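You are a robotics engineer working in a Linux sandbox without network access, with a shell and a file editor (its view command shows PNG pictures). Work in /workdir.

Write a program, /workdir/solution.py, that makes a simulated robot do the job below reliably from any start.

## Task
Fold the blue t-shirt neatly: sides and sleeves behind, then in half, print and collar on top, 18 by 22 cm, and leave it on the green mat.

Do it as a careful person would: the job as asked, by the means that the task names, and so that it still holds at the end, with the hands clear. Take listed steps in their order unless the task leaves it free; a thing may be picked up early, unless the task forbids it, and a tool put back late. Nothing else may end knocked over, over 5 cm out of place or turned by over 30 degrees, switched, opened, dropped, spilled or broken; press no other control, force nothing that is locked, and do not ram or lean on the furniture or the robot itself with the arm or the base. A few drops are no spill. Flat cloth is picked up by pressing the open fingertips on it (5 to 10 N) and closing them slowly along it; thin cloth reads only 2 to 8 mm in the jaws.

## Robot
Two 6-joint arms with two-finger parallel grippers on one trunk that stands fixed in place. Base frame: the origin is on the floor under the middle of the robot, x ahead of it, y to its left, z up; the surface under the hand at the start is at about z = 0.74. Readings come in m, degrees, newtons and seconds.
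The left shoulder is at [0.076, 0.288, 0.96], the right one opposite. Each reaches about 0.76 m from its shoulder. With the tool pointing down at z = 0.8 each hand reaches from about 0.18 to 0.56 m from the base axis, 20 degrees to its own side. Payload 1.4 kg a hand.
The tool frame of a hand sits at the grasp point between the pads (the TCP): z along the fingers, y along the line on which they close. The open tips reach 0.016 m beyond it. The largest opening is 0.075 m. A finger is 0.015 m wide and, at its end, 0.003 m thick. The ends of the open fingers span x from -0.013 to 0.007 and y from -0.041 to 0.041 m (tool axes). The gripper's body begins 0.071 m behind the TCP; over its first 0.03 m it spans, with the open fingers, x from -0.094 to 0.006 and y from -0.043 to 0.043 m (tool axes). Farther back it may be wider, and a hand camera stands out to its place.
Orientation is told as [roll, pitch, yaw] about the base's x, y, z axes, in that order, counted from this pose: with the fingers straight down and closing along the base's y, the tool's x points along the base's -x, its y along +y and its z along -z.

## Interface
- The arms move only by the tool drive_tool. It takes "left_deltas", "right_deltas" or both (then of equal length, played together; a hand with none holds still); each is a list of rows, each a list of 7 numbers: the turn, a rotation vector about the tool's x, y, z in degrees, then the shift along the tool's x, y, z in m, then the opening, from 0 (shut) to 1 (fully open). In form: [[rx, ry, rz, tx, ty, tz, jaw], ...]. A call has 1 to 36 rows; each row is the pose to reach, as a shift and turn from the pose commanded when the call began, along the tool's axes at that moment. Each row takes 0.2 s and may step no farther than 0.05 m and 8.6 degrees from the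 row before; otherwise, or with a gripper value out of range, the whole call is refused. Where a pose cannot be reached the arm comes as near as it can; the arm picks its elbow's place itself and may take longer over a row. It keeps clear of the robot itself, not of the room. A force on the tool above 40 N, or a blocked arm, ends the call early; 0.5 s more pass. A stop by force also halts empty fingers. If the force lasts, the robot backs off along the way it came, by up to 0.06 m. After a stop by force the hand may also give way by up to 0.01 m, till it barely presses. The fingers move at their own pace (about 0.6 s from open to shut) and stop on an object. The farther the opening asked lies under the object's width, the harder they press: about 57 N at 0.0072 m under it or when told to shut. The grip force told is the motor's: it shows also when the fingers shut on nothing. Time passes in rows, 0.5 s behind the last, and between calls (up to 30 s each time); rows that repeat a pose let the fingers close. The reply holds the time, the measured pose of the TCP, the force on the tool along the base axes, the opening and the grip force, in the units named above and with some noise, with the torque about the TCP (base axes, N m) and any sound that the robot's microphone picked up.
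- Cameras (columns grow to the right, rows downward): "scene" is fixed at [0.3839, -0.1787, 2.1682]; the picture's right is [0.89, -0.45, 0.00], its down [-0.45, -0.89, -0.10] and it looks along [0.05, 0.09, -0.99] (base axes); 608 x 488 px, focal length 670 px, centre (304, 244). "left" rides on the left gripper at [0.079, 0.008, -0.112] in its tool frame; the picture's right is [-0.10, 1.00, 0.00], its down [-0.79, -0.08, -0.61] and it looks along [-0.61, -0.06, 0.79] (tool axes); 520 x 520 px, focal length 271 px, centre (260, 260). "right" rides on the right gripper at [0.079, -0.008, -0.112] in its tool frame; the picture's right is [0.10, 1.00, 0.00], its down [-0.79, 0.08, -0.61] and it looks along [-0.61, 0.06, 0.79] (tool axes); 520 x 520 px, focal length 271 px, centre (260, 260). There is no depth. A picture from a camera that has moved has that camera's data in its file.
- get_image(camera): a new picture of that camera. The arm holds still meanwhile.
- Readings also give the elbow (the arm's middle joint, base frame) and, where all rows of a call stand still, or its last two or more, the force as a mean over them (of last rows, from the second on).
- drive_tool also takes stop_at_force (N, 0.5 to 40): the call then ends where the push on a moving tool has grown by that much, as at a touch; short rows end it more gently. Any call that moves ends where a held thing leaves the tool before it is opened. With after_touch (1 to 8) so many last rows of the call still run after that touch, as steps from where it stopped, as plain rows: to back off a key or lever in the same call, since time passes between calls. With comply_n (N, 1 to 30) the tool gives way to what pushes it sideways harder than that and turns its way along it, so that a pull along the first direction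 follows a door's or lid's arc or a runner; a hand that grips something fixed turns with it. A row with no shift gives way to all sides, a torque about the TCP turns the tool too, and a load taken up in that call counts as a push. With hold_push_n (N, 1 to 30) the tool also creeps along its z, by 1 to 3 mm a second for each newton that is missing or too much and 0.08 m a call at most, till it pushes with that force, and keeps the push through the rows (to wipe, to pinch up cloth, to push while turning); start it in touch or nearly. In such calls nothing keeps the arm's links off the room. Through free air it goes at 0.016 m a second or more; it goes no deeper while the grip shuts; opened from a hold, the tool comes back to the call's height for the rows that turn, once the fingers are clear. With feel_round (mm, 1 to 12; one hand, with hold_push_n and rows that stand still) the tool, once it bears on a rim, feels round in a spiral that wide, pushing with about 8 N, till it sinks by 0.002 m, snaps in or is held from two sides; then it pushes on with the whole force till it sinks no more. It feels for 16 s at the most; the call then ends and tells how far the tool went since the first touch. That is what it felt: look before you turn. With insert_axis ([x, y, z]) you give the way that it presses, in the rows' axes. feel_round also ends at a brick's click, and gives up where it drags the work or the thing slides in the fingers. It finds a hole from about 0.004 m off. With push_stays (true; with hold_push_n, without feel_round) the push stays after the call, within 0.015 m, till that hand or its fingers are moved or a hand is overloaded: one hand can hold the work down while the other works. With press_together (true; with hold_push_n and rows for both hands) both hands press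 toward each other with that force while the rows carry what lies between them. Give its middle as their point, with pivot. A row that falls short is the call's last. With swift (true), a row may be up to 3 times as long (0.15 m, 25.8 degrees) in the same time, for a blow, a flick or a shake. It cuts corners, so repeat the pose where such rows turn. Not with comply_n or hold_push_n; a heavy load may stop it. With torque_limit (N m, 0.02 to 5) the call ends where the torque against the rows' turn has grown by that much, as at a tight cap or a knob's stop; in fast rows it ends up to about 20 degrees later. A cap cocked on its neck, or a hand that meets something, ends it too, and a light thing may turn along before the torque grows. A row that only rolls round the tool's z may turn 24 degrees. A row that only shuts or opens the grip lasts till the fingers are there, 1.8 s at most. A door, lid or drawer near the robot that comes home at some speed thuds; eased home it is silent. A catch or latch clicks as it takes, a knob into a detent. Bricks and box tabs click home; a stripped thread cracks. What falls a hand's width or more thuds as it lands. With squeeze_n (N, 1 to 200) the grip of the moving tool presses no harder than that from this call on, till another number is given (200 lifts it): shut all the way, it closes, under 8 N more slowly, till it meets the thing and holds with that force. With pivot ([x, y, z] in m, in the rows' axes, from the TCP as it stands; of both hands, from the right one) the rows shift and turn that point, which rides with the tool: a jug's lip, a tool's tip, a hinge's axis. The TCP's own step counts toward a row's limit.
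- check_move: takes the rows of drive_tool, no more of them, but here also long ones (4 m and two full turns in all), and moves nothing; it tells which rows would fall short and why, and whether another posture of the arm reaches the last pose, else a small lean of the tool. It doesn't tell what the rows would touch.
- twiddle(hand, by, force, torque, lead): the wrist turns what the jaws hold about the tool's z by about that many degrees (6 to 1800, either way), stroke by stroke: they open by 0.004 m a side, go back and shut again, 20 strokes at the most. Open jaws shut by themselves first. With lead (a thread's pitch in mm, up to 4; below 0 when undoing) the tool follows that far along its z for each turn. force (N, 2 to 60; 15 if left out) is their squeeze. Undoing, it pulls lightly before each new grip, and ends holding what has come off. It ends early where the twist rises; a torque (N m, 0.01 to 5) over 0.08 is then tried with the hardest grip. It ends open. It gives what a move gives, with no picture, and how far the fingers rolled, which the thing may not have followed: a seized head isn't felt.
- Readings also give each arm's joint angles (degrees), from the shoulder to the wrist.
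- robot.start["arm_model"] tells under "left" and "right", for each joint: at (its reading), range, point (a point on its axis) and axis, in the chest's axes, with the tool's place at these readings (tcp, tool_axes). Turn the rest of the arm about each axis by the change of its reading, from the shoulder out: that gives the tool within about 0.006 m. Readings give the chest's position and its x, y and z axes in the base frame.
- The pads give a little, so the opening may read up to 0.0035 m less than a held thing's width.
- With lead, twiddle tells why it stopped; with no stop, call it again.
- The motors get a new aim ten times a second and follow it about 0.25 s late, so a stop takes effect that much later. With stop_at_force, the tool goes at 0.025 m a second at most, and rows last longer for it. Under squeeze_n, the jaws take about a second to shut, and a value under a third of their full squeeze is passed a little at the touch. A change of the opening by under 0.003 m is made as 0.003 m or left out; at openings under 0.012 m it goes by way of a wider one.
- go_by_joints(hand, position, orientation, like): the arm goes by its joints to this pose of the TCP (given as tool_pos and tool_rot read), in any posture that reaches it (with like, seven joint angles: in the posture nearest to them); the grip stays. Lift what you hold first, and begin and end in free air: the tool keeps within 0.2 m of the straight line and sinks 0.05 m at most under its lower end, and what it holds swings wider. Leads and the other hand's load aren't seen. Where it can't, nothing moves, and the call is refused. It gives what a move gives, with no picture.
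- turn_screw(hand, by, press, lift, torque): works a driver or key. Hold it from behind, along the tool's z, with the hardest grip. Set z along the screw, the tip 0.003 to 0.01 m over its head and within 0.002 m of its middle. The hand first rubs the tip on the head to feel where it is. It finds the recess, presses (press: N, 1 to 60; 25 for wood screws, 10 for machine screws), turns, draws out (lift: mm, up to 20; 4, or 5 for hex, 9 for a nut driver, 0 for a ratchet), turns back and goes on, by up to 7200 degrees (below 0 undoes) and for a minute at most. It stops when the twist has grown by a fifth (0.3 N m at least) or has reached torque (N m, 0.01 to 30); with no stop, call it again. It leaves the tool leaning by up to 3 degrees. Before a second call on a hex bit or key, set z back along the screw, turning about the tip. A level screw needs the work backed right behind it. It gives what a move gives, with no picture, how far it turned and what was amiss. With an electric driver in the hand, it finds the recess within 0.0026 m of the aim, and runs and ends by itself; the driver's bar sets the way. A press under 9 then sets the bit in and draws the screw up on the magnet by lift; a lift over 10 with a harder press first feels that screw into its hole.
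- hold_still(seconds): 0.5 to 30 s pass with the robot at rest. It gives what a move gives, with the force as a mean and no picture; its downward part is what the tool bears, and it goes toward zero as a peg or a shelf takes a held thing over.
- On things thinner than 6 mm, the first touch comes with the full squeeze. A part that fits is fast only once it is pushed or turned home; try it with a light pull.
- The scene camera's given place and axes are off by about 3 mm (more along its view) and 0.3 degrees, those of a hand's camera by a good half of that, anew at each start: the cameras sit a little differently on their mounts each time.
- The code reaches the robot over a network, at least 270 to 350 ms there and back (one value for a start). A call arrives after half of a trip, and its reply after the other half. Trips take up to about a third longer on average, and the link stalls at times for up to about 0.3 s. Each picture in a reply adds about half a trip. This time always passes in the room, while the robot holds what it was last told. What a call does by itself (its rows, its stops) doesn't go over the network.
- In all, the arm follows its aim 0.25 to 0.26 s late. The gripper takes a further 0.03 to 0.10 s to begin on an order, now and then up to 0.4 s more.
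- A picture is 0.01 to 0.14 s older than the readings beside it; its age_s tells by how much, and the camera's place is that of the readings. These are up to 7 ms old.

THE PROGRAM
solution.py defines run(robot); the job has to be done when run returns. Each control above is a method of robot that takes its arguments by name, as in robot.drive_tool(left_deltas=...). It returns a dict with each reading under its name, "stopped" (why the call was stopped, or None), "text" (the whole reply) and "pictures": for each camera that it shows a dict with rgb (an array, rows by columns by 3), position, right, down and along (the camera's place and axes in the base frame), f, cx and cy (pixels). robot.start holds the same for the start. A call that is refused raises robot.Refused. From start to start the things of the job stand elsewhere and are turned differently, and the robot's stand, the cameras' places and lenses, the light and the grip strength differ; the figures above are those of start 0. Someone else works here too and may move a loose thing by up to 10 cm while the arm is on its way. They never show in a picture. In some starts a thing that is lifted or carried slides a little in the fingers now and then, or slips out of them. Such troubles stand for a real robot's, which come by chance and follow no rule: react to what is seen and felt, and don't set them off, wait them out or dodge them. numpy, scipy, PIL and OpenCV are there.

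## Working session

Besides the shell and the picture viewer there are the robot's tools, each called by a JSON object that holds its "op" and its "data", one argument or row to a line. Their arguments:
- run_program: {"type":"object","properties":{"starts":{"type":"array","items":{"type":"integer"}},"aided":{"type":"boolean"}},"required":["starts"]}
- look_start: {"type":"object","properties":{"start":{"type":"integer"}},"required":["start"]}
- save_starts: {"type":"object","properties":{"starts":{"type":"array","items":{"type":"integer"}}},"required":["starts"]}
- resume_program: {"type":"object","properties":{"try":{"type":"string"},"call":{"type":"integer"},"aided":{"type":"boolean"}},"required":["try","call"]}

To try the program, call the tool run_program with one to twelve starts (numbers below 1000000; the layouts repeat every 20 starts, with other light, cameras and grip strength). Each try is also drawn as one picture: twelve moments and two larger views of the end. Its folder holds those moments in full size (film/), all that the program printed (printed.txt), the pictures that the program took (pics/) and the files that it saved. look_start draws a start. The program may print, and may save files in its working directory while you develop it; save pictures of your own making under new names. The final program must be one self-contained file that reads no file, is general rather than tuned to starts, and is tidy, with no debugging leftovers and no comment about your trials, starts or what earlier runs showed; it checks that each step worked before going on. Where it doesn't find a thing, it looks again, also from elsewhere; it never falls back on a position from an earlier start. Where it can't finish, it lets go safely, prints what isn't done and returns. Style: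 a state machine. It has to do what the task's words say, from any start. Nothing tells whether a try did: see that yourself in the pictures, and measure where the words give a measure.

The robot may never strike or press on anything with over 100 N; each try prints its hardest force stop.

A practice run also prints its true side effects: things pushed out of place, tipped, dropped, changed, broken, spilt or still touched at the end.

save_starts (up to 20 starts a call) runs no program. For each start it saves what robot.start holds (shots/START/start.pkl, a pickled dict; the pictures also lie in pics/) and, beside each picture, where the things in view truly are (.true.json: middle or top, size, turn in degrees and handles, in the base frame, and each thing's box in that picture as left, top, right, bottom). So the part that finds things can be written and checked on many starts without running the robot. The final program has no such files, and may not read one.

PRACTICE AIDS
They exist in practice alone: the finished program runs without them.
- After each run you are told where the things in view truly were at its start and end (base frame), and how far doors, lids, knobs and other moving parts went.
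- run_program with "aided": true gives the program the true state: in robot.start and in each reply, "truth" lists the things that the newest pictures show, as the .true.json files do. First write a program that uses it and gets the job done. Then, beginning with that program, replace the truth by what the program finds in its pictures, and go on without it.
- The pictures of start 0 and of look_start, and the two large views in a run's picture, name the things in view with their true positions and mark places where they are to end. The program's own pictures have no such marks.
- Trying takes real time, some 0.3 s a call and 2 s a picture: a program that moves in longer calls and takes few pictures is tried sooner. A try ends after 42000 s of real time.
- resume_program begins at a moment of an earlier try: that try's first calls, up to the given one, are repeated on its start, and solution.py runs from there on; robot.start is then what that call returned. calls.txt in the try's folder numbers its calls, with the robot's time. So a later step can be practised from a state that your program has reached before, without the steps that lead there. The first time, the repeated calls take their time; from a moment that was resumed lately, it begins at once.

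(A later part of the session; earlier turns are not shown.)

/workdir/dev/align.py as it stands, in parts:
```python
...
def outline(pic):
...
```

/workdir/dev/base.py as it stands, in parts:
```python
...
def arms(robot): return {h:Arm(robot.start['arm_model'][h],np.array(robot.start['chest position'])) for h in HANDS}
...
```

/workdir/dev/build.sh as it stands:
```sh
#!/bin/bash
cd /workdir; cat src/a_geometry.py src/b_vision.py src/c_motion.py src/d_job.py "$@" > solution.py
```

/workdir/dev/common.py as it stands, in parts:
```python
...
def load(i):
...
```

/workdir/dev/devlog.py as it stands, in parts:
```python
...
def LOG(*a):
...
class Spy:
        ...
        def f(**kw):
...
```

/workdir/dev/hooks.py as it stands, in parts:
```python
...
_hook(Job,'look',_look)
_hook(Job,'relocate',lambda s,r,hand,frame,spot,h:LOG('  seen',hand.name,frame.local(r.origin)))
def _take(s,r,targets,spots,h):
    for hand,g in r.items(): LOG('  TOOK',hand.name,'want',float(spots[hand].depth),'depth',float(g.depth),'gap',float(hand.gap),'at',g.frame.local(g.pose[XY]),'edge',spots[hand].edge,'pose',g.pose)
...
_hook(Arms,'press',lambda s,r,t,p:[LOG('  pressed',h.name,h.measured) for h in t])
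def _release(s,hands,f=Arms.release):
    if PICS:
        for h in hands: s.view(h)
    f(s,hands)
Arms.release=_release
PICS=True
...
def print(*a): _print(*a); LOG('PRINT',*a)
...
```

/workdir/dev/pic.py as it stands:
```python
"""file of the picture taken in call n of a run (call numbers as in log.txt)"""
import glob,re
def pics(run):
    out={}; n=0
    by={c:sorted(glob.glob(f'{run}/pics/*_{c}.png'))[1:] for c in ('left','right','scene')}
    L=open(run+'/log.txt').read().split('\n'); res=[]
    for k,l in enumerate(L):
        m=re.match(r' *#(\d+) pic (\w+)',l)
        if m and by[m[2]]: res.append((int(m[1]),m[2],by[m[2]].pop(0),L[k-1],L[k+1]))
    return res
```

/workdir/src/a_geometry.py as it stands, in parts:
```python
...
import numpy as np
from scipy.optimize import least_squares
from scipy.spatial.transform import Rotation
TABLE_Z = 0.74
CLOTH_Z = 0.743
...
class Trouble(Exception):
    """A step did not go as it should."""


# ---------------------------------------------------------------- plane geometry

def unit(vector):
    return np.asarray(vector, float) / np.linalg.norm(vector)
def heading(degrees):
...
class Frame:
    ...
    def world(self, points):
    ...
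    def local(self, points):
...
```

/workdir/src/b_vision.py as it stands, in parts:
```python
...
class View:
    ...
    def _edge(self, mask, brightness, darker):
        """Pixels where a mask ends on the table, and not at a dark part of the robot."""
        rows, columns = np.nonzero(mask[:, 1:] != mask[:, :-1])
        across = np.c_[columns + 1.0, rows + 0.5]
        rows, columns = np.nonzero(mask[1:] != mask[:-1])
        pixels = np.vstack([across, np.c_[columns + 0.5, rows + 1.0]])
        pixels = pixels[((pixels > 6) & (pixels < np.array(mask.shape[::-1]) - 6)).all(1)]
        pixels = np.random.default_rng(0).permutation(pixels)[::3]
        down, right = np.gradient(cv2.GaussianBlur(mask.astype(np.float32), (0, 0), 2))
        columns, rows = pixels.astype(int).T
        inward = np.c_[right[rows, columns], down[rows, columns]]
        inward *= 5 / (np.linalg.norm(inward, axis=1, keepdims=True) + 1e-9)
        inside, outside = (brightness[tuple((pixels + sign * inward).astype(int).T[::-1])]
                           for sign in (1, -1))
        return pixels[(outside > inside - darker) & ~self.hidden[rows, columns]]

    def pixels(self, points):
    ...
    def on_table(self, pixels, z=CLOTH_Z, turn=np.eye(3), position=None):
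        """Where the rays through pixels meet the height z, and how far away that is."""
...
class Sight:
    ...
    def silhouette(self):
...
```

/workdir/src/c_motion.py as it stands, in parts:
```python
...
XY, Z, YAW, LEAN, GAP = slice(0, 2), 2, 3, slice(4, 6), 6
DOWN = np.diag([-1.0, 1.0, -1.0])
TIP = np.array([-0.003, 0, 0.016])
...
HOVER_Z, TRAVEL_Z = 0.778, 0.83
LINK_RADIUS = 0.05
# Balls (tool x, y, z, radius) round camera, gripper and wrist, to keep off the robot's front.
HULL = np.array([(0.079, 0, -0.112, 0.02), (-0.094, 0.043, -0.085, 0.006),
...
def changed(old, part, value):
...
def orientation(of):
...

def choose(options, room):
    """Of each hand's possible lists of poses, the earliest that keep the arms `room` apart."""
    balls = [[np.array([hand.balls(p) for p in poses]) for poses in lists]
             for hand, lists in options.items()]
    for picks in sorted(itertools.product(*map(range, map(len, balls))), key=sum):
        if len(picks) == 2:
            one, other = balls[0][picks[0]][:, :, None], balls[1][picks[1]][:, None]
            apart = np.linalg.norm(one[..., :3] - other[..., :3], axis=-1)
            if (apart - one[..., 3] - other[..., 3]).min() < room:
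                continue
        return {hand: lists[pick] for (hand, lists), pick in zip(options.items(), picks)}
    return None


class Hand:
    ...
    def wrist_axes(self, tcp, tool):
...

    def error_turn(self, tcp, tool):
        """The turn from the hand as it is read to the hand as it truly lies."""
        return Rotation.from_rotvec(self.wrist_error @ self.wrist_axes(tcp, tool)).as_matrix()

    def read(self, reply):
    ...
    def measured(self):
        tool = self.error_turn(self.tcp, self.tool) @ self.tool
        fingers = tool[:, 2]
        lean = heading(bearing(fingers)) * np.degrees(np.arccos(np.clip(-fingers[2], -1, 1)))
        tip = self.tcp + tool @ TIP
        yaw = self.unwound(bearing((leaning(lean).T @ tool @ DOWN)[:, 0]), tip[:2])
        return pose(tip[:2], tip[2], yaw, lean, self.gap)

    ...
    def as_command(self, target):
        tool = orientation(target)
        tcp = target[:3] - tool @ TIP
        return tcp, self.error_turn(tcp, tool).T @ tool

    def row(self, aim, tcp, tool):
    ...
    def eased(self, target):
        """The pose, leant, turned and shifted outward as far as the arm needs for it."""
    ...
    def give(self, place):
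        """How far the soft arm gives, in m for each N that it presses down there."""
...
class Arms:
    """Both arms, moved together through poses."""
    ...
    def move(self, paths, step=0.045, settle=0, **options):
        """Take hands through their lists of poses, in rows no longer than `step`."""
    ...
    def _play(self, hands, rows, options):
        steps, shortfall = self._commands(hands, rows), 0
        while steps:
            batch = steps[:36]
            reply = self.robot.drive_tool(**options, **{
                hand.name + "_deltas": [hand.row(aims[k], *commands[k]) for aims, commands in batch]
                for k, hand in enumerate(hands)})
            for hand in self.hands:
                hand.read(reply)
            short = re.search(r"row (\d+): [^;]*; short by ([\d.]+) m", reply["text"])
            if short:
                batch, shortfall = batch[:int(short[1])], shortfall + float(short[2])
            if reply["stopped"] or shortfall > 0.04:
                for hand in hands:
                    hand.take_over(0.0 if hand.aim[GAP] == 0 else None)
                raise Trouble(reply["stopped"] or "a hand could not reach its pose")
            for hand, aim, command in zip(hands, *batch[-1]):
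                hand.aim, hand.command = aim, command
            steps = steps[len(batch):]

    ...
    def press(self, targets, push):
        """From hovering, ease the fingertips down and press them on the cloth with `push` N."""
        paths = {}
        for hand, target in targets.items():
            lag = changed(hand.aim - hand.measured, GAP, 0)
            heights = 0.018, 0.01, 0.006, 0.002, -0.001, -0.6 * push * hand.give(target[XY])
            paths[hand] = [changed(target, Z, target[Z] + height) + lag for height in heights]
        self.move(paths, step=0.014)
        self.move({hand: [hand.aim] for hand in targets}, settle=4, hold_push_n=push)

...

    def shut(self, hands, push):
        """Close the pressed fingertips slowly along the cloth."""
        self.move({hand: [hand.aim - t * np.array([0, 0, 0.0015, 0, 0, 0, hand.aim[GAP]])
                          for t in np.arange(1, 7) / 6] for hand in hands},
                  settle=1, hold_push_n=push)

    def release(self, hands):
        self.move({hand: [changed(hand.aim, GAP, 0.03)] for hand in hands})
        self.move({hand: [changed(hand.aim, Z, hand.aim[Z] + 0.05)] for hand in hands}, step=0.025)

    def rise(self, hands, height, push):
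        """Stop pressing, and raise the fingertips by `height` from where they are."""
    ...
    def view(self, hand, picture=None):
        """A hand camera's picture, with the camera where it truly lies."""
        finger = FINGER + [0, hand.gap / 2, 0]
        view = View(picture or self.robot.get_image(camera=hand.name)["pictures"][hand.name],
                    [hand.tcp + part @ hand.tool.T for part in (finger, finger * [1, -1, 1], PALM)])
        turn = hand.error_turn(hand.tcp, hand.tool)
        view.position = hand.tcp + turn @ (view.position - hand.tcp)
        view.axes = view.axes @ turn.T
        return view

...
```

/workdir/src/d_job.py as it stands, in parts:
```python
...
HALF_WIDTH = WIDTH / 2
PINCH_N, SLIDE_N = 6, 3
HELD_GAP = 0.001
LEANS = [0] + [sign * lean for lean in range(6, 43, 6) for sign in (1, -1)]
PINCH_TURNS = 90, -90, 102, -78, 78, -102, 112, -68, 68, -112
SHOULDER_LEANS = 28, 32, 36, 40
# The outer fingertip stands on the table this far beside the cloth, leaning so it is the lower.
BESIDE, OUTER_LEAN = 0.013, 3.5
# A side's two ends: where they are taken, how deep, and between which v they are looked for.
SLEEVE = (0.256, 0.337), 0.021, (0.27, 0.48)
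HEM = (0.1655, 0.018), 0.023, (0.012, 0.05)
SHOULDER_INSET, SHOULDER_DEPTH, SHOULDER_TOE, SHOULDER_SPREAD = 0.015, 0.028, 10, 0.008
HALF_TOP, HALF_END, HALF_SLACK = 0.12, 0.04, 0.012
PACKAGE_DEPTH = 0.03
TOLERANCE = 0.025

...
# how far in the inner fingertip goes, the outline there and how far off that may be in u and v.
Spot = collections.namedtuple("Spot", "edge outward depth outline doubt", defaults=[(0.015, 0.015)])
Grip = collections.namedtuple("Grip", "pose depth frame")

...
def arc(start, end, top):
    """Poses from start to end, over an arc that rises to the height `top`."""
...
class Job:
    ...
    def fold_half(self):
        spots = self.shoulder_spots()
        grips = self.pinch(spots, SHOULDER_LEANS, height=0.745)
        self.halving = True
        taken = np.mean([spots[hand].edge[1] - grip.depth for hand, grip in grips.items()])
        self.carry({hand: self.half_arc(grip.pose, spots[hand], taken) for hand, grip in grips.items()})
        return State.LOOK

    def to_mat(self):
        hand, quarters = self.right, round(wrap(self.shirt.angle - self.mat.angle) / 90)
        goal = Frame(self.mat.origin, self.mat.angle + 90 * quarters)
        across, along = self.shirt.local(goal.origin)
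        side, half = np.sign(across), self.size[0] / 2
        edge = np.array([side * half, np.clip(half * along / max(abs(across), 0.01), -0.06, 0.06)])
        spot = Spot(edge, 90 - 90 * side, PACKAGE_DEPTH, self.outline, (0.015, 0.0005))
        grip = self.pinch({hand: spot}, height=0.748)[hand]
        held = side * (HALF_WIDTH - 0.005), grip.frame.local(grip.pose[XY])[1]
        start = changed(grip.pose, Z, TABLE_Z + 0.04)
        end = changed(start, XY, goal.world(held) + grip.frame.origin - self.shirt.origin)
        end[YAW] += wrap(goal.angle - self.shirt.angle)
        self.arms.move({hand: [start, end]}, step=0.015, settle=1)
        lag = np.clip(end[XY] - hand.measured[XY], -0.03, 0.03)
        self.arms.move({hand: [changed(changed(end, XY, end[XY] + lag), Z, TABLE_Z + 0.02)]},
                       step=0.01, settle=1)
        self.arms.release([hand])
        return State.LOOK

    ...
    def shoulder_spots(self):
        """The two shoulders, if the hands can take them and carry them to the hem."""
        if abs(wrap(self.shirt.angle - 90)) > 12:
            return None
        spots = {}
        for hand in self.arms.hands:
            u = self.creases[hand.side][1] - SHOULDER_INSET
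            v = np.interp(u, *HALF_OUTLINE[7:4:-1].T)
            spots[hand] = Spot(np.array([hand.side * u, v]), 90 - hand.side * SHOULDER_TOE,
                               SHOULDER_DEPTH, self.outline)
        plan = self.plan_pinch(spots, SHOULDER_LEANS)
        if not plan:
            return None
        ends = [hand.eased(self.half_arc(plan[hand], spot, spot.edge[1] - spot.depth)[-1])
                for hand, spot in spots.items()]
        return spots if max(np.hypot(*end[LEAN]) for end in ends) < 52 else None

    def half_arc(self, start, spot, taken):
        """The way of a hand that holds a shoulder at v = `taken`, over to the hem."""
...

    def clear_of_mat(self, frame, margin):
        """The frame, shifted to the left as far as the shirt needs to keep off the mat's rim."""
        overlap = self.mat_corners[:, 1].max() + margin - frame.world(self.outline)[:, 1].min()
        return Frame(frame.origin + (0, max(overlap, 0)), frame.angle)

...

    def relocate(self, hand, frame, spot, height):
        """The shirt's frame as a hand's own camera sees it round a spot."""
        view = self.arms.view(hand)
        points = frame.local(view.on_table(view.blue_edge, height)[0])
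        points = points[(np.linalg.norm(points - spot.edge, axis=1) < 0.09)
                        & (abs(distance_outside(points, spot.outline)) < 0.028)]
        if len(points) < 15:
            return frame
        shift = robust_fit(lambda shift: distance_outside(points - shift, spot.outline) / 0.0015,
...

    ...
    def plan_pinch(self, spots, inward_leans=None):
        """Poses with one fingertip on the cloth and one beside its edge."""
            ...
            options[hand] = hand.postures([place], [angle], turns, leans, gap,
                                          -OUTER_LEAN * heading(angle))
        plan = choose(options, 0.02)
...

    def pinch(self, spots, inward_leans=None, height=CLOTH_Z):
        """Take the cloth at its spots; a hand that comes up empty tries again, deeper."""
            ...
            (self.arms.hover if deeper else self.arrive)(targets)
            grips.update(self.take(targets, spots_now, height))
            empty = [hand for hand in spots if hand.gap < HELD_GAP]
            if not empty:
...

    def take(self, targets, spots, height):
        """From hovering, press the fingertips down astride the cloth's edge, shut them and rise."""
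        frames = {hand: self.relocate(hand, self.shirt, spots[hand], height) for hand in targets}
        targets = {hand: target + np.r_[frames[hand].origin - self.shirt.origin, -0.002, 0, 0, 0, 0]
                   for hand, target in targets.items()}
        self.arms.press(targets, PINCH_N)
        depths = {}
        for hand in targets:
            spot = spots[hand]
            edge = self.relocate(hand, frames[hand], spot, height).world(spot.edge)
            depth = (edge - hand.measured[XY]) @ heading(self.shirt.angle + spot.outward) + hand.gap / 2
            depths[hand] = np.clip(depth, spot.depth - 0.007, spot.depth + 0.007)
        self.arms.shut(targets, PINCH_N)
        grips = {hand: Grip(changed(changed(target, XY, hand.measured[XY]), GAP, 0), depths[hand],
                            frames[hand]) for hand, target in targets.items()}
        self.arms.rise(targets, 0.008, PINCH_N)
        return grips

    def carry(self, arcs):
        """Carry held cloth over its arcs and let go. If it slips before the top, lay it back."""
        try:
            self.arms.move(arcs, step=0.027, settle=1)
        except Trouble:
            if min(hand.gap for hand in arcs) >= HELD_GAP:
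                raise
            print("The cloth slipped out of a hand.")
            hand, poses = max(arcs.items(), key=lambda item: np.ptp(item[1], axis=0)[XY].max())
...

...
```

```bash
cd /workdir && cp -r src /tmp/src_009 && python - <<'EOF'
import re
def sub(f,a,b):
    s=open(f).read(); assert s.count(a)==1,(f,a,s.count(a)); open(f,'w').write(s.replace(a,b))
v,m,j='src/b_vision.py','src/c_motion.py','src/d_job.py'
sub(v,'''        inward *= 5 / (np.linalg.norm(inward, axis=1, keepdims=True) + 1e-9)
        inside, outside = (brightness[tuple((pixels + sign * inward).astype(int).T[::-1])]
                           for sign in (1, -1))
        return pixels[(outside > inside - darker) & ~self.hidden[rows, columns]]
''','''        inward /= np.linalg.norm(inward, axis=1, keepdims=True) + 1e-9
        inside, *outside = (map_coordinates(brightness, (pixels + step * inward).T[::-1], order=0,
                                            mode="nearest") for step in (5, -5, -14))
        return pixels[(np.max(outside, 0) > inside - darker) & ~self.hidden[rows, columns]]
''')
sub('src/a_geometry.py','from scipy.optimize','from scipy.ndimage import map_coordinates\nfrom scipy.optimize')
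sub(m,'''LINK_RADIUS = 0.05
''','''LINK_RADIUS, WRIST_LEVER = 0.05, 0.18
''')
sub(m,'''def choose(options''','''def overhang(of):
    """How far the lowest corner of the fingertips lies under their middle."""
    return abs(orientation(of)[2, :2]) @ [0.01, of[GAP] / 2]


def choose(options''')
sub(m,'''    def error_turn(self, tcp, tool):
        """The turn from the hand as it is read to the hand as it truly lies."""
        return Rotation.from_rotvec(self.wrist_error @ self.wrist_axes(tcp, tool)).as_matrix()
''','''    def error(self, tcp, tool):
        """The turn and the shift from the hand as it is read to the hand as it truly lies."""
        turn = self.wrist_error @ self.wrist_axes(tcp, tool)
        return (Rotation.from_rotvec(turn).as_matrix(),
                WRIST_LEVER * np.cross(turn, tool[:, 2] - DOWN[:, 2]))
''')
sub(m,'''        tool = self.error_turn(self.tcp, self.tool) @ self.tool
''','''        turn, shift = self.error(self.tcp, self.tool)
        tool = turn @ self.tool
''')
sub(m,"tip = self.tcp + tool @ TIP","tip = self.tcp + shift + tool @ TIP")
sub(m,'''        return tcp, self.error_turn(tcp, tool).T @ tool
''','''        turn, shift = self.error(tcp, tool)
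        return tcp - shift, turn.T @ tool
''')
sub(m,'''        turn = hand.error_turn(hand.tcp, hand.tool)
        view.position = hand.tcp + turn @''','''        turn, shift = hand.error(hand.tcp, hand.tool)
        view.position = hand.tcp + shift + turn @''')
sub(m,'''            lag = changed(hand.aim - hand.measured, GAP, 0)
''','''            lag = changed(hand.aim - hand.measured, GAP, 0)
            lag[Z] += overhang(target)
''')
sub(m,'''                raise Trouble(reply["stopped"] or "a hand could not reach its pose")''',
'''                reason = reply["stopped"] or "a hand could not reach its pose"
                raise (Slip if "left the tool" in reason else Trouble)(reason)''')
sub('src/a_geometry.py','''    """A step did not go as it should."""
''','''    """A step did not go as it should."""


class Slip(Trouble):
    """Cloth has slid out from between the fingers."""
''')
sub(m,'''        self.move({hand: [hand.aim - t * np.array([0, 0, 0.0015, 0, 0, 0, hand.aim[GAP]])
                          for t in np.arange(1, 7) / 6] for hand in hands},
                  settle=1, hold_push_n=push)
''','''        paths = {hand: [hand.aim - t * np.array([0, 0, 0.0015, 0, 0, 0, hand.aim[GAP]])
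                        for t in np.arange(1, 7) / 6] for hand in hands}
        try:
            self.move(paths, settle=1, hold_push_n=push)
        except Slip:
            self.move({hand: [changed(changed(hand.aim, Z, hand.aim[Z] - push * hand.give(hand.aim[XY])),
                                      GAP, 0)] for hand in hands}, settle=2)
''')
sub(m,'''    def release(self, hands):
        self.move({hand: [changed(hand.aim, GAP, 0.03)] for hand in hands})
        self.move({hand: [changed(hand.aim, Z, hand.aim[Z] + 0.05)] for hand in hands}, step=0.025)
''','''    def release(self, hands, stroke=(0, 0)):
        """Open the fingers, stroke the cloth's end down the way it is to fall, and rise."""
        self.move({hand: [changed(hand.aim, GAP, 0.03)] for hand in hands})
        self.move({hand: [hand.aim + np.r_[stroke, rise, 0, 0, 0, 0] for rise in (0, 0.05)]
                   for hand in hands}, step=0.025)
''')
# ---- job
sub(j,'''Spot = collections.namedtuple("Spot", "edge outward depth outline doubt", defaults=[(0.015, 0.015)])
''','''Spot = collections.namedtuple("Spot", "edge outward depth outline layers doubt",
                              defaults=[SINGLE, (0.015, 0.015)])
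''')
sub(j,'''BESIDE, OUTER_LEAN = 0.013, 3.5
''','''BESIDE = 0.013
Layers = collections.namedtuple("Layers", "height tilt least_gap")
SINGLE, SHOULDER, PACKAGE = Layers(0.003, 3.5, 0.001), Layers(0.005, 8, 0.0018), Layers(0.008, 15, 0.004)
''')
sub(j,'''SHOULDER_INSET, SHOULDER_DEPTH, SHOULDER_TOE, SHOULDER_SPREAD = 0.015, 0.028, 10, 0.008
HALF_TOP, HALF_END, HALF_SLACK = 0.12, 0.04, 0.012
PACKAGE_DEPTH = 0.03
''','''SHOULDER_INSET, SHOULDER_DEPTH, SHOULDER_TOE, SHOULDER_SLACK = 0.018, 0.028, 10, 0.003
HALF_TOP, HALF_END, HALF_SHORT, HALF_STROKE = 0.12, 0.035, 0.028, 0.03
PACKAGE_DEPTH, PACKAGE_LIFT = 0.035, 0.03
''')
sub(j,'''        grips = self.pinch(spots, SHOULDER_LEANS, height=0.745)
        self.halving = True
        taken = np.mean([spots[hand].edge[1] - grip.depth for hand, grip in grips.items()])
        self.carry({hand: self.half_arc(grip.pose, spots[hand], taken) for hand, grip in grips.items()})
''','''        grips = self.pinch(spots, SHOULDER_LEANS)
        self.halving = True
        self.carry(self.half_arcs(spots, grips), -HALF_STROKE * self.shirt.v)
''')
sub(j,'''self.outline, (0.015, 0.0005))
        grip = self.pinch({hand: spot}, height=0.748)[hand]''','''self.outline, PACKAGE, (0.015, 0.0005))
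        grip = self.pinch({hand: spot})[hand]''')
sub(j,"start = changed(grip.pose, Z, TABLE_Z + 0.04)","start = changed(grip.pose, Z, TABLE_Z + PACKAGE_LIFT)")
s=open(j).read()
a=s.index("        spots = {}\n        for hand in self.arms.hands:\n            u = self.creases"); b=s.index("    def clear_of_mat")
s=s[:a]+'''        silhouette, spots = self.shirt.local(self.sight.silhouette()), {}
        u, v = silhouette.T
        for hand in self.arms.hands:
            across = hand.side * (np.max(hand.side * u[v > 0.37]) - SHOULDER_INSET)
            edge = np.array([across, v[abs(u - across) < 0.007].max()])
            edge[1] = np.clip(edge[1], 0.41, 0.435)
            spots[hand] = Spot(edge, 90 - hand.side * SHOULDER_TOE, SHOULDER_DEPTH, silhouette, SHOULDER)
        plan = self.plan_pinch(spots, SHOULDER_LEANS)
        if not plan:
            return None
        arcs = self.half_arcs(spots, {hand: Grip(plan[hand], SHOULDER_DEPTH, self.shirt) for hand in plan})
        return spots if max(np.hypot(*hand.eased(arcs[hand][-1])[LEAN]) for hand in arcs) < 52 else None

    def half_arcs(self, spots, grips):
        """The ways of the hands that hold the shoulders, over to the hem."""
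        u, v = spots[self.left].outline.T
        middle = (u[v < 0.06].min() + u[v < 0.06].max()) / 2
        apart = spots[self.left].edge[0] - spots[self.right].edge[0] - 2 * SHOULDER_SLACK
        arcs = {}
        for hand, grip in grips.items():
            place = self.shirt.world((middle + hand.side * apart / 2, grip.depth + HALF_SHORT))
            end = changed(changed(grip.pose, XY, place), Z, TABLE_Z + HALF_END)
            arcs[hand] = arc(changed(grip.pose, Z, TABLE_Z + 0.015), end, TABLE_Z + HALF_TOP)
        return arcs

'''+s[b:]
open(j,'w').write(s)
sub(j,'''    def relocate(self, hand, frame, spot, height):''','''    def relocate(self, hand, frame, spot):''')
sub(j,"view.on_table(view.blue_edge, height)","view.on_table(view.blue_edge, TABLE_Z + spot.layers.height)")
sub(j,"-OUTER_LEAN * heading(angle)","-spot.layers.tilt * heading(angle)")
sub(j,"def pinch(self, spots, inward_leans=None, height=CLOTH_Z):","def pinch(self, spots, inward_leans=None):")
sub(j,"self.take(targets, spots_now, height)","self.take(targets, spots_now)")
sub(j,"if hand.gap < HELD_GAP]","if hand.gap < spots[hand].layers.least_gap]")
sub(j,"def take(self, targets, spots, height):","def take(self, targets, spots):")
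sub(j,"self.relocate(hand, self.shirt, spots[hand], height)","self.relocate(hand, self.shirt, spots[hand])")
sub(j,"self.relocate(hand, frames[hand], spot, height)","self.relocate(hand, frames[hand], spot)")
sub(j,"def carry(self, arcs):","def carry(self, arcs, stroke=(0, 0)):")
sub(j,'''        except Trouble:
            if min(hand.gap for hand in arcs) >= HELD_GAP:
                raise
            print("The cloth slipped''','''        except Slip:
            print("The cloth slipped''')
sub(j,'''step=0.027, settle=1)
        self.arms.release(arcs)''','''step=0.027, settle=1)
        self.arms.release(arcs, stroke)''')
sub(j,"HELD_GAP = 0.001\n","")
h='dev/hooks.py'
sub(h,"lambda s,r,hand,frame,spot,h:","lambda s,r,hand,frame,spot:")
sub(h,"def _take(s,r,targets,spots,h):","def _take(s,r,targets,spots):")
sub(h,'''def _release(s,hands,f=Arms.release):
    if PICS:
        for h in hands: s.view(h)
    f(s,hands)''','''def _release(s,hands,*a,f=Arms.release):
    LOG('  RELEASE',*[h.measured for h in hands],*[h.aim[:3] for h in hands])
    if PICS:
        for h in hands: s.view(h)
    f(s,hands,*a)''')
EOF
cat dev/fake3.py | head -70
```

```text
"""kinematic stand-in with drawn scene pictures"""
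import sys,os,numpy as np,cv2,time
sys.path.insert(0,'/workdir/dev')
from common import load,project
from fake2 import Fake
os.chdir('/tmp'); ns={}; exec(open('/workdir/solution.py').read(),ns); globals().update({k:v for k,v in ns.items() if k[0]!='_' and k!='print'})
W={}
class F(Fake):
    def get_image(s,camera):
        r=Fake.get_image(s,camera)
        if camera=='scene':
            p=r['pictures']['scene']; im=p['rgb'].copy()
            for poly,col in ((W['mat'],(90,160,90)),(W['f'].world(W['o']),(60,100,160))):
                uv,_=project(p,np.c_[poly,np.full(len(poly),0.743)]); cv2.fillPoly(im,[np.round((uv-0.5)*16).astype(np.int32)],col,cv2.LINE_AA,4)
            p['rgb']=im
        return r
def hook(name,fn): ns['_hook'](Job,name,fn)
def slid(s,r,*a,**k): W['f']=s.shirt
def side(s,r,side,c): W['c'][side]=c; W['o']=with_creases(W['c'])
def half(s,r): W['f']=Frame(W['f'].world((0,0.11)),W['f'].angle); W['o']=rectangle(0.18,0.22)
def mat(s,r): W['f']=Frame(s.mat.origin,90)
hook('slide',slid); hook('fold_side',side); hook('fold_half',half); hook('to_mat',mat)
L=[]
ns['LOG']=lambda *a:L.append(a)
for i in sys.argv[1:]:
    L.clear(); t0=time.time()
    i,*off=i.split(':'); d,t=load(int(i)); m=t['green mat']; c=np.array(t['blue t-shirt']['own_corners'])[:,:2]; hem=(c[0]+c[1])/2
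    W.update(mat=Frame(m['top'][:2],0).world(rectangle(0.32,0.28)),f=Frame(hem+(eval(off[0]) if off else 0),bearing(np.array(t['blue t-shirt']['neck'][:2])-hem)-90),o=SHIRT,c={})
    f=F(int(i)); ns['_print']=lambda *a:None; ns['run'](f)
    print(i,off,'T',round(f.t),'cpu',round(time.time()-t0),' '.join(a[-1] for a in L if a[0]=='LOOK'),[a[1] for a in L if a[0]=='PRINT' and 'print does' not in a[1] and 'measures' not in a[1]],[a[1] for a in L if a[0]=='cal'])
    if os.environ.get('V'):
        for a in L:
            if a[0]=='SLIDE': print('   S',*[np.round(p[[0,1,3,4,5]]*[100,100,1,1,1]).astype(int) for p in a[1:]])
            if a[0]=='  TOOK': print('   T',a[1],np.round(a[-1][[0,1,3,4,5]]*[100,100,1,1,1]).astype(int))
```

```bash
cd /workdir && dev/build.sh dev/devlog.py dev/hooks.py && V=1 python dev/fake3.py 0 5 13 2>&1 | tail -40; dev/build.sh dev/devlog.py dev/hooks.py dev/model7.py dev/restab.py dev/resume.py
```

```text
   S [45 34 90  0  0] [25 34 92  0  0] [ 45   3 -45   0   0] [ 26   3 -43   0   0]
   T left [55 32 92 -3  0]
   T right [ 47   0 104  -3   0]
   S [ 31  36 -43   0   0] [30  7 45  0  0] [ 28  11 -43   0   0] [55  3 45 17 17]
   T left [  26   12 -100    3  -29]
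   T right [ 26  -2 100   3  29]
   T right [55 -3  0 12 15]
   T right [55 -3  0 12 15]
   T right [55 -3  0 12 15]
   T right [55 -3  0 12 15]
   T right [55 -3  0 12 15]
   T right [55 -3  0 12 15]
   T right [55 -3  0 12 15]
   T right [55 -3  0 12 15]
   T right [55 -3  0 12 15]
   T right [55 -3  0 12 15]
   T right [55 -3  0 12 15]
   T right [55 -3  0 12 15]
13 [] T 351 cpu 6 SQUARE FOLD_NEAR DRAW_IN FOLD_FAR TURN FOLD_HALF TO_MAT TO_MAT TO_MAT TO_MAT TO_MAT ['Could not lay the folded shirt on the mat: the fingers keep coming up empty', 'Could not lay the folded shirt on the mat: the fingers keep coming up empty', 'Could not lay the folded shirt on the mat: the fingers keep coming up empty', 'Could not lay the folded shirt on the mat: the fingers keep coming up empty', 'Gave up trying to lay the folded shirt on the mat.', 'Not done: lay the folded shirt on the mat.'] [True, True]
   S [49 43 93  0  0] [56 31 90  0  0] [47 13 48 20 22] [52  1 45 13 13]
   T left [ 24  32 -90   3   0]
   T right [33  0 90  3  0]
   S [45 34 90  0  0] [25 34 92  0  0] [ 45   3 -45   4  -4] [ 26   3 -43   0   0]
   T left [ 55  32 104  -3   0]
   T right [ 47   0 -76  -3   0]
   S [ 31  36 -43   0   0] [30  7 45  0  0] [ 28  11 -43   0   0] [55  3 45 21 21]
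   T left [  26   12 -100    3  -29]
   T right [ 26  -2 100   3  29]
   T right [55 -3  0 12 15]
   T right [55 -3  0 12 15]
   T right [55 -3  0 12 15]
   T right [55 -3  0 12 15]
   T right [55 -3  0 12 15]
   T right [55 -3  0 12 15]
   T right [55 -3  0 12 15]
   T right [55 -3  0 12 15]
   T right [55 -3  0 12 15]
   T right [55 -3  0 12 15]
   T right [55 -3  0 12 15]
   T right [55 -3  0 12 15]
```

{"op": "resume_program", "data": {
  "try": "009_start111",
  "call": 72
}}

```text
start 111: the program ran to its end; ended at 197 s after 16 calls; force stops 0; side effects: none; picture: runs/010_start111/film.png
truly, at the start (base frame, m): green mat top [0.55, -0.302, 0.743], turned -90.0 degrees; blue t-shirt middle [0.519, 0.19, 0.742], its own corners (two of the hem, then the upper outer ends) [[0.719, -0.014, 0.742], [0.39, -0.064, 0.742], [0.252, 0.265, 0.743], [0.751, 0.342, 0.743]], the middle of its top edge [0.488, 0.39, 0.742], 100% lying open
truly, at the end (base frame, m): green mat top [0.55, -0.302, 0.743], turned -90.0 degrees; blue t-shirt middle [0.555, -0.301, 0.754], its own corners (two of the hem, then the upper outer ends) [[0.663, -0.255, 0.766], [0.657, -0.331, 0.752], [0.567, -0.251, 0.762], [0.573, -0.355, 0.752]], the middle of its top edge [0.653, -0.313, 0.751], 27% lying open
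009_start111
The folded shirt lies on the mat and measures 20.4 by 21.0 cm.
```

{"op": "resume_program", "data": {
  "try": "009_start113",
  "call": 65
}}

```text
start 113: the program ran to its end; ended at 262 s after 46 calls; force stops 0; side effects: none; picture: runs/011_start113/film.png
truly, at the start (base frame, m): green mat top [0.5, -0.202, 0.743], turned -90.0 degrees; blue t-shirt middle [0.437, 0.328, 0.742], its own corners (two of the hem, then the upper outer ends) [[0.613, 0.104, 0.742], [0.281, 0.089, 0.742], [0.18, 0.432, 0.743], [0.684, 0.453, 0.743]], the middle of its top edge [0.428, 0.531, 0.742], 100% lying open
truly, at the end (base frame, m): green mat top [0.5, -0.202, 0.743], turned -90.0 degrees; blue t-shirt middle [0.506, -0.199, 0.756], its own corners (two of the hem, then the upper outer ends) [[0.607, -0.149, 0.76], [0.615, -0.187, 0.754], [0.511, -0.147, 0.757], [0.513, -0.252, 0.753]], the middle of its top edge [0.591, -0.18, 0.749], 27% lying open
009_start113
The folded shirt lies on the mat and measures 19.3 by 21.8 cm.
```

{"op": "resume_program", "data": {
  "try": "009_start100",
  "call": 55
}}

```text
start 100: the program ran to its end; ended at 224 s after 43 calls; force stops 0; side effects: none; picture: runs/012_start100/film.png
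truly, at the start (base frame, m): green mat top [0.55, -0.302, 0.743], turned -90.0 degrees; blue t-shirt middle [0.493, 0.213, 0.742], its own corners (two of the hem, then the upper outer ends) [[0.593, -0.054, 0.742], [0.271, 0.033, 0.742], [0.279, 0.39, 0.743], [0.766, 0.257, 0.743]], the middle of its top edge [0.546, 0.408, 0.742], 100% lying open
truly, at the end (base frame, m): green mat top [0.55, -0.302, 0.743], turned -90.0 degrees; blue t-shirt middle [0.559, -0.298, 0.755], its own corners (two of the hem, then the upper outer ends) [[0.654, -0.257, 0.752], [0.654, -0.313, 0.753], [0.575, -0.255, 0.764], [0.585, -0.338, 0.752]], the middle of its top edge [0.664, -0.301, 0.752], 28% lying open
009_start100
The folded shirt lies on the mat and measures 21.1 by 21.4 cm.
Not done: it is not of the size asked for.
```

```bash
cd /workdir; ls runs | tail -4; python dev/stages.py /tmp/s.png FOLD_HALF 3 400 1 runs/010_start111 runs/011_start113 runs/012_start100; for r in 010_start111 011_start113 012_start100; do echo == $r; grep -v "pic " runs/$r/log.txt | cut -c1-210 | grep -E "LOOK|seen|TOOK|PRINT|pressed|RELEASE|left the"; done
```

```text
009_start117
010_start111
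011_start113
012_start100
== 010_start111
LOOK [0.584,-0.005] 87.4 near [0.089,0.091] far [0.095,0.094] in 1 out 0.0006799 size [0.193,0.21] mat [0.558,-0.305] -> TO_MAT
  seen right [0.005,0.]
  pressed right [0.575,-0.084,0.748,-2.398,12.036,14.419,0.049]
  seen right [-0.,0.]
  TOOK right want 0.035 depth 0.03584 gap 0.0076 at [-0.073,-0.008] edge [-0.096,0.004] pose [0.588,-0.073,0.741,-2.603,12.669,14.44,0.]
  RELEASE [0.567,-0.383,0.756,0.161,12.869,16.026,0.008] [0.562,-0.398,0.76]
LOOK [0.571,-0.304] 90 near [0.089,0.091] far [0.095,0.094] in 0.9378 out 0.001533 size [0.204,0.21] mat [0.558,-0.305] -> CHECK
PRINT The folded shirt lies on the mat and measures 20.4 by 21.0 cm.
== 011_start113
LOOK [0.72,0.07] 94.6 near [0.094,0.095] far [0.078,0.088] in 1 out 0.003685 size None mat [0.509,-0.2] -> FOLD_HALF
  seen left [0.003,0.008]
  seen right [-0.,0.013]
  pressed left [0.282,0.105,0.746,-95.64,5.292,-28.783,0.041]
  pressed right [0.29,-0.039,0.749,105.155,0.388,29.909,0.042]
  seen left [0.003,-0.001]
  seen right [-0.003,-0.]
  TOOK left want 0.028 depth 0.02905 gap 0 at [0.055,0.416] edge [0.068,0.434] pose [0.292,0.094,0.741,-95.401,5.329,-28.629,0.]
  TOOK right want 0.028 depth 0.02771 gap 0.0015 at [-0.062,0.415] edge [-0.077,0.431] pose [0.299,-0.027,0.741,104.599,0.684,29.112,0.]
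  RELEASE [0.287,0.093,0.75,-95.905,4.534,-28.162,0.] [0.295,-0.027,0.753,105.08,-0.494,29.112,0.002] [0.292,0.092,0.755] [0.299,-0.027,0.758]
  seen left [0.005,0.015]
  seen right [-0.002,0.019]
  pressed left [0.278,0.105,0.747,-95.676,5.36,-29.408,0.045]
  pressed right [0.289,-0.043,0.749,104.827,0.474,29.568,0.044]
  seen left [0.001,0.]
  seen right [-0.001,0.001]
  TOOK left want 0.032 depth 0.03446 gap 0.0024 at [0.054,0.414] edge [0.068,0.434] pose [0.287,0.094,0.741,-95.401,5.329,-28.629,0.]
  TOOK right want 0.032 depth 0.0344 gap 0.0026 at [-0.064,0.41] edge [-0.077,0.431] pose [0.298,-0.031,0.741,104.599,0.684,29.112,0.]
  RELEASE [0.651,0.117,0.781,-96.094,17.648,-32.926,0.002] [0.658,-0.007,0.774,104.7,19.944,38.615,0.003] [0.653,0.126,0.775] [0.664,-0.013,0.775]
LOOK [0.618,0.055] 95.49 near [0.094,0.095] far [0.078,0.088] in 0.9073 out 0.001159 size [0.185,0.215] mat [0.509,-0.2] -> TO_MAT
  seen right [0.003,-0.001]
  pressed right [0.574,-0.028,0.75,5.278,21.772,17.031,0.048]
  seen right [-0.001,0.]
  TOOK right want 0.035 depth 0.0347 gap 0.0048 at [-0.066,0.022] edge [-0.092,0.051] pose [0.603,-0.01,0.741,5.492,22.454,17.228,0.]
  RELEASE [0.495,-0.273,0.754,1.597,25.596,21.516,0.005] [0.474,-0.3,0.76]
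LOOK [0.527,-0.194] 104.8 near [0.094,0.095] far [0.078,0.088] in 0.9073 out 0.0009728 size [0.193,0.218] mat [0.509,-0.2] -> CHECK
PRINT The folded shirt lies on the mat and measures 19.3 by 21.8 cm.
== 012_start100
LOOK [0.687,0.002] 88.37 near [0.086,0.094] far [0.092,0.099] in 0.971 out 0.005026 size None mat [0.549,-0.307] -> FOLD_HALF
  seen left [-0.02,0.009]
  seen right [-0.001,0.01]
  pressed left [0.262,0.077,0.75,-102.686,1.26,-29.254,0.042]
  pressed right [0.251,-0.059,0.747,98.777,3.984,28.809,0.039]
  seen left [-0.003,-0.002]
  seen right [-0.003,-0.]
  TOOK left want 0.028 depth 0.02539 gap 0.001 at [0.071,0.407] edge [0.085,0.426] pose [0.273,0.065,0.741,-101.635,2.189,-29.038,0.]
  TOOK right want 0.028 depth 0.02894 gap 0.0029 at [-0.058,0.414] edge [-0.075,0.433] pose [0.262,-0.046,0.741,98.365,3.841,28.866,0.]
  RELEASE [0.271,0.064,0.757,-102.974,0.657,-28.922,0.001] [0.273,0.066,0.762]
  seen left [-0.02,0.001]
  pressed left [0.273,0.077,0.75,-101.881,2.24,-29.492,0.045]
  seen left [-0.002,0.002]
  TOOK left want 0.032 depth 0.03453 gap 0.0036 at [0.071,0.403] edge [0.085,0.426] pose [0.284,0.063,0.741,-101.635,2.189,-29.038,0.]
  RELEASE [0.629,-0.064,0.781,98.672,14.126,33.214,0.003] [0.631,0.076,0.778,-101.755,7.343,-31.214,0.004] [0.628,-0.071,0.775] [0.627,0.084,0.775]
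LOOK [0.582,0.007] 86.53 near [0.086,0.094] far [0.092,0.099] in 0.7226 out 0.0007199 size [0.196,0.214] mat [0.549,-0.307] -> TO_MAT
  seen right [0.009,0.]
  pressed right [0.573,-0.072,0.75,-3.467,19.01,13.775,0.048]
  seen right [-0.002,-0.]
  TOOK right want 0.035 depth 0.03542 gap 0.0065 at [-0.073,-0.016] edge [-0.098,0.004] pose [0.594,-0.058,0.741,-3.468,18.874,13.884,0.]
  RELEASE [0.569,-0.379,0.757,-0.238,19.736,15.625,0.007] [0.559,-0.398,0.76]
LOOK [0.565,-0.301] 95.49 near [0.086,0.094] far [0.092,0.099] in 0.6752 out 0.0003772 size [0.211,0.214] mat [0.549,-0.307] -> CHECK
PRINT The folded shirt lies on the mat and measures 21.1 by 21.4 cm.
PRINT Not done: it is not of the size asked for.
```

View /tmp/s.png

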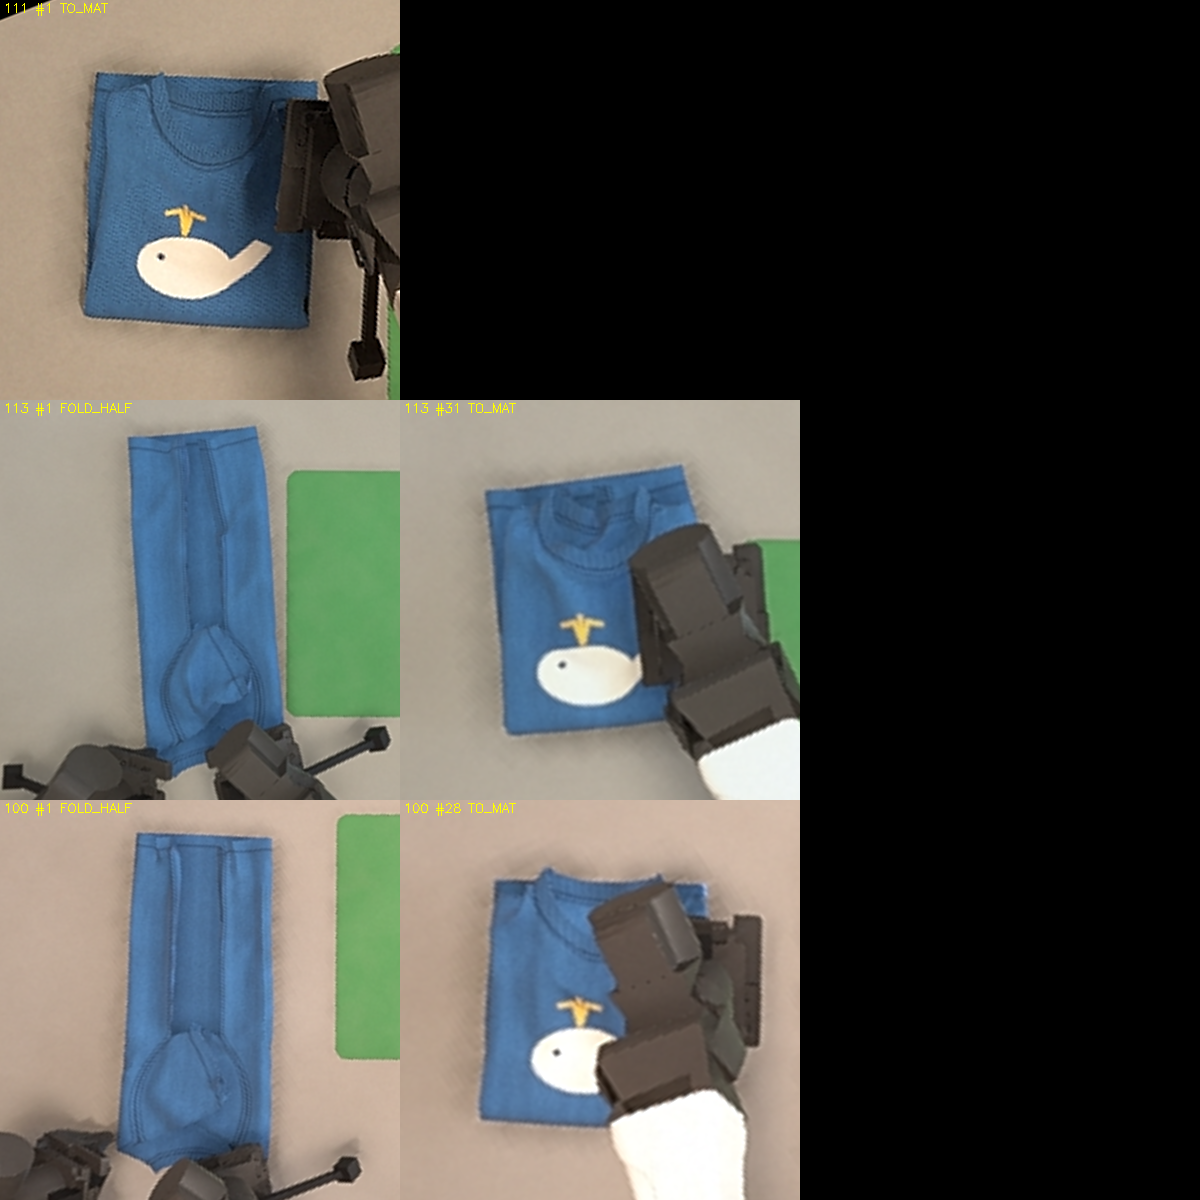

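```bash
cd /workdir && ls runs/010_start111/pics | head; python - <<'EOF'
s=open('dev/pic.py').read()
s=s.replace("""    by={c:sorted(glob.glob(f'{run}/pics/*_{c}.png'))[1:] for c in ('left','right','scene')}
    L=open(run+'/log.txt').read().split('\\n'); res=[]
""","""    L=open(run+'/log.txt').read().split('\\n'); res=[]
    by={c:sorted(glob.glob(f'{run}/pics/*_{c}.png'))[0 if L[0].startswith('RESUME') else 1:] for c in ('left','right','scene')}
""")
open('dev/pic.py','w').write(s)
EOF
python dev/stages.py /tmp/s.png FOLD_HALF 3 400 1 runs/010_start111 runs/011_start113 runs/012_start100
```

```text
096_scene.json
096_scene.png
098_scene.json
098_scene.png
099_right.json
099_right.png
102_right.json
102_right.png
108_right.json
108_right.png
```

View /tmp/s.png

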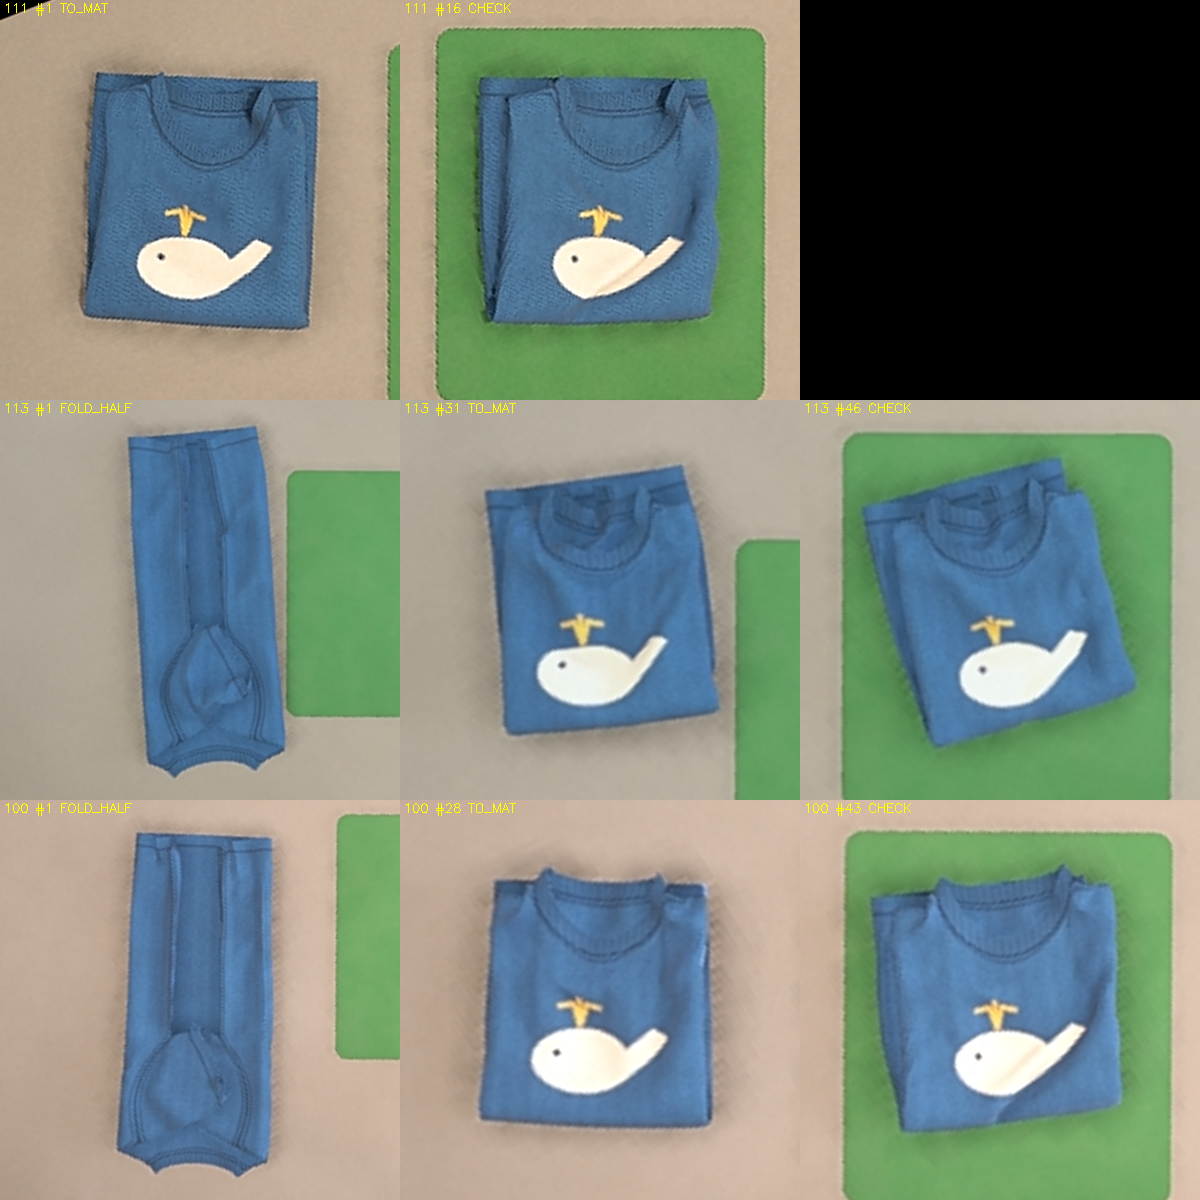

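```bash
cd /workdir && python - <<'EOF'
def sub(f,a,b):
    s=open(f).read(); assert s.count(a)==1,(f,a,s.count(a)); open(f,'w').write(s.replace(a,b))
m,j='src/c_motion.py','src/d_job.py'
sub(m,'''    def shut(self, hands, push):
        """Close the pressed fingertips slowly along the cloth."""
        paths = {hand: [hand.aim - t * np.array([0, 0, 0.0015, 0, 0, 0, hand.aim[GAP]])
                        for t in np.arange(1, 7) / 6] for hand in hands}
''','''    def shut(self, shifts, push):
        """Close the pressed fingertips slowly along the cloth, while each hand makes its shift."""
        paths = {hand: [hand.aim + t * np.r_[shift, -0.0015, 0, 0, 0, -hand.aim[GAP]]
                        for t in np.arange(1, 7) / 6] for hand, shift in shifts.items()}
''')
sub(m,"GAP, 0)] for hand in hands}, settle=2)","GAP, 0)] for hand in shifts}, settle=2)")
sub(j,'''"height tilt least_gap")
SINGLE, SHOULDER, PACKAGE = Layers(0.003, 3.5, 0.001), Layers(0.005, 8, 0.0018), Layers(0.008, 15, 0.004)
''','''"height tilt least_gap push follow")
SINGLE = Layers(0.003, 3.5, 0.001, 6, 0)
SHOULDER = Layers(0.005, 8, 0.0018, 6, 0)
PACKAGE = Layers(0.008, 15, 0.004, 6, 0)
''')
sub(j,'''        self.arms.press(targets, PINCH_N)
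        depths = {}
''','''        push = max(spot.layers.push for spot in spots.values())
        self.arms.press(targets, push)
        depths, shifts = {}, {}
''')
sub(j,'''        self.arms.shut(targets, PINCH_N)
''','''            shifts[hand] = -spot.layers.follow * hand.gap / 2 * heading(self.shirt.angle + spot.outward)
        self.arms.shut(shifts, push)
''')
sub(j,"self.arms.rise(targets, 0.008, PINCH_N)","self.arms.rise(targets, 0.008, push)")
sub(j,"PINCH_N, SLIDE_N = 6, 3","SLIDE_N = 3")
EOF
cat > dev/v.sh <<'EOF'
#!/bin/bash
cd /workdir; echo "$1" > /tmp/variant.py; echo "LOG('VARIANT','''$1''')" >> /tmp/variant.py
dev/build.sh dev/devlog.py dev/hooks.py dev/model7.py dev/restab.py dev/resume.py /tmp/variant.py
EOF
chmod +x dev/v.sh; sed -i "s/L\[0\].startswith('RESUME')/any(l.startswith('RESUME') for l in L[:4])/" dev/pic.py
dev/v.sh "PACKAGE=Layers(0.008,15,0.003,6,1.0)"
```

```text
(no output)
```

{"op": "resume_program", "data": {
  "try": "009_start111",
  "call": 72
}}

```text
start 111: the program ran to its end; ended at 193 s after 16 calls; force stops 0; side effects: none; picture: runs/013_start111/film.png
truly, at the start (base frame, m): green mat top [0.55, -0.302, 0.743], turned -90.0 degrees; blue t-shirt middle [0.519, 0.19, 0.742], its own corners (two of the hem, then the upper outer ends) [[0.719, -0.014, 0.742], [0.39, -0.064, 0.742], [0.252, 0.265, 0.743], [0.751, 0.342, 0.743]], the middle of its top edge [0.488, 0.39, 0.742], 100% lying open
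truly, at the end (base frame, m): green mat top [0.55, -0.302, 0.743], turned -90.0 degrees; blue t-shirt middle [0.551, -0.307, 0.755], its own corners (two of the hem, then the upper outer ends) [[0.659, -0.258, 0.764], [0.653, -0.332, 0.752], [0.561, -0.255, 0.763], [0.57, -0.357, 0.752]], the middle of its top edge [0.649, -0.312, 0.75], 27% lying open
009_start111
The folded shirt lies on the mat and measures 20.1 by 21.3 cm.
```

```bash
cd /workdir && dev/v.sh "PACKAGE=Layers(0.008,11,0.003,10,1.0); PACKAGE_DEPTH=0.03"
```

```text
(no output)
```

{"op": "resume_program", "data": {
  "try": "009_start111",
  "call": 72
}}

```text
start 111: the program ran to its end; ended at 193 s after 16 calls; force stops 0; side effects: none; picture: runs/014_start111/film.png
truly, at the start (base frame, m): green mat top [0.55, -0.302, 0.743], turned -90.0 degrees; blue t-shirt middle [0.519, 0.19, 0.742], its own corners (two of the hem, then the upper outer ends) [[0.719, -0.014, 0.742], [0.39, -0.064, 0.742], [0.252, 0.265, 0.743], [0.751, 0.342, 0.743]], the middle of its top edge [0.488, 0.39, 0.742], 100% lying open
truly, at the end (base frame, m): green mat top [0.55, -0.302, 0.743], turned -90.0 degrees; blue t-shirt middle [0.562, -0.308, 0.754], its own corners (two of the hem, then the upper outer ends) [[0.668, -0.255, 0.764], [0.664, -0.333, 0.752], [0.569, -0.255, 0.762], [0.584, -0.357, 0.752]], the middle of its top edge [0.661, -0.308, 0.749], 28% lying open
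009_start111
The folded shirt lies on the mat and measures 20.1 by 21.4 cm.
```

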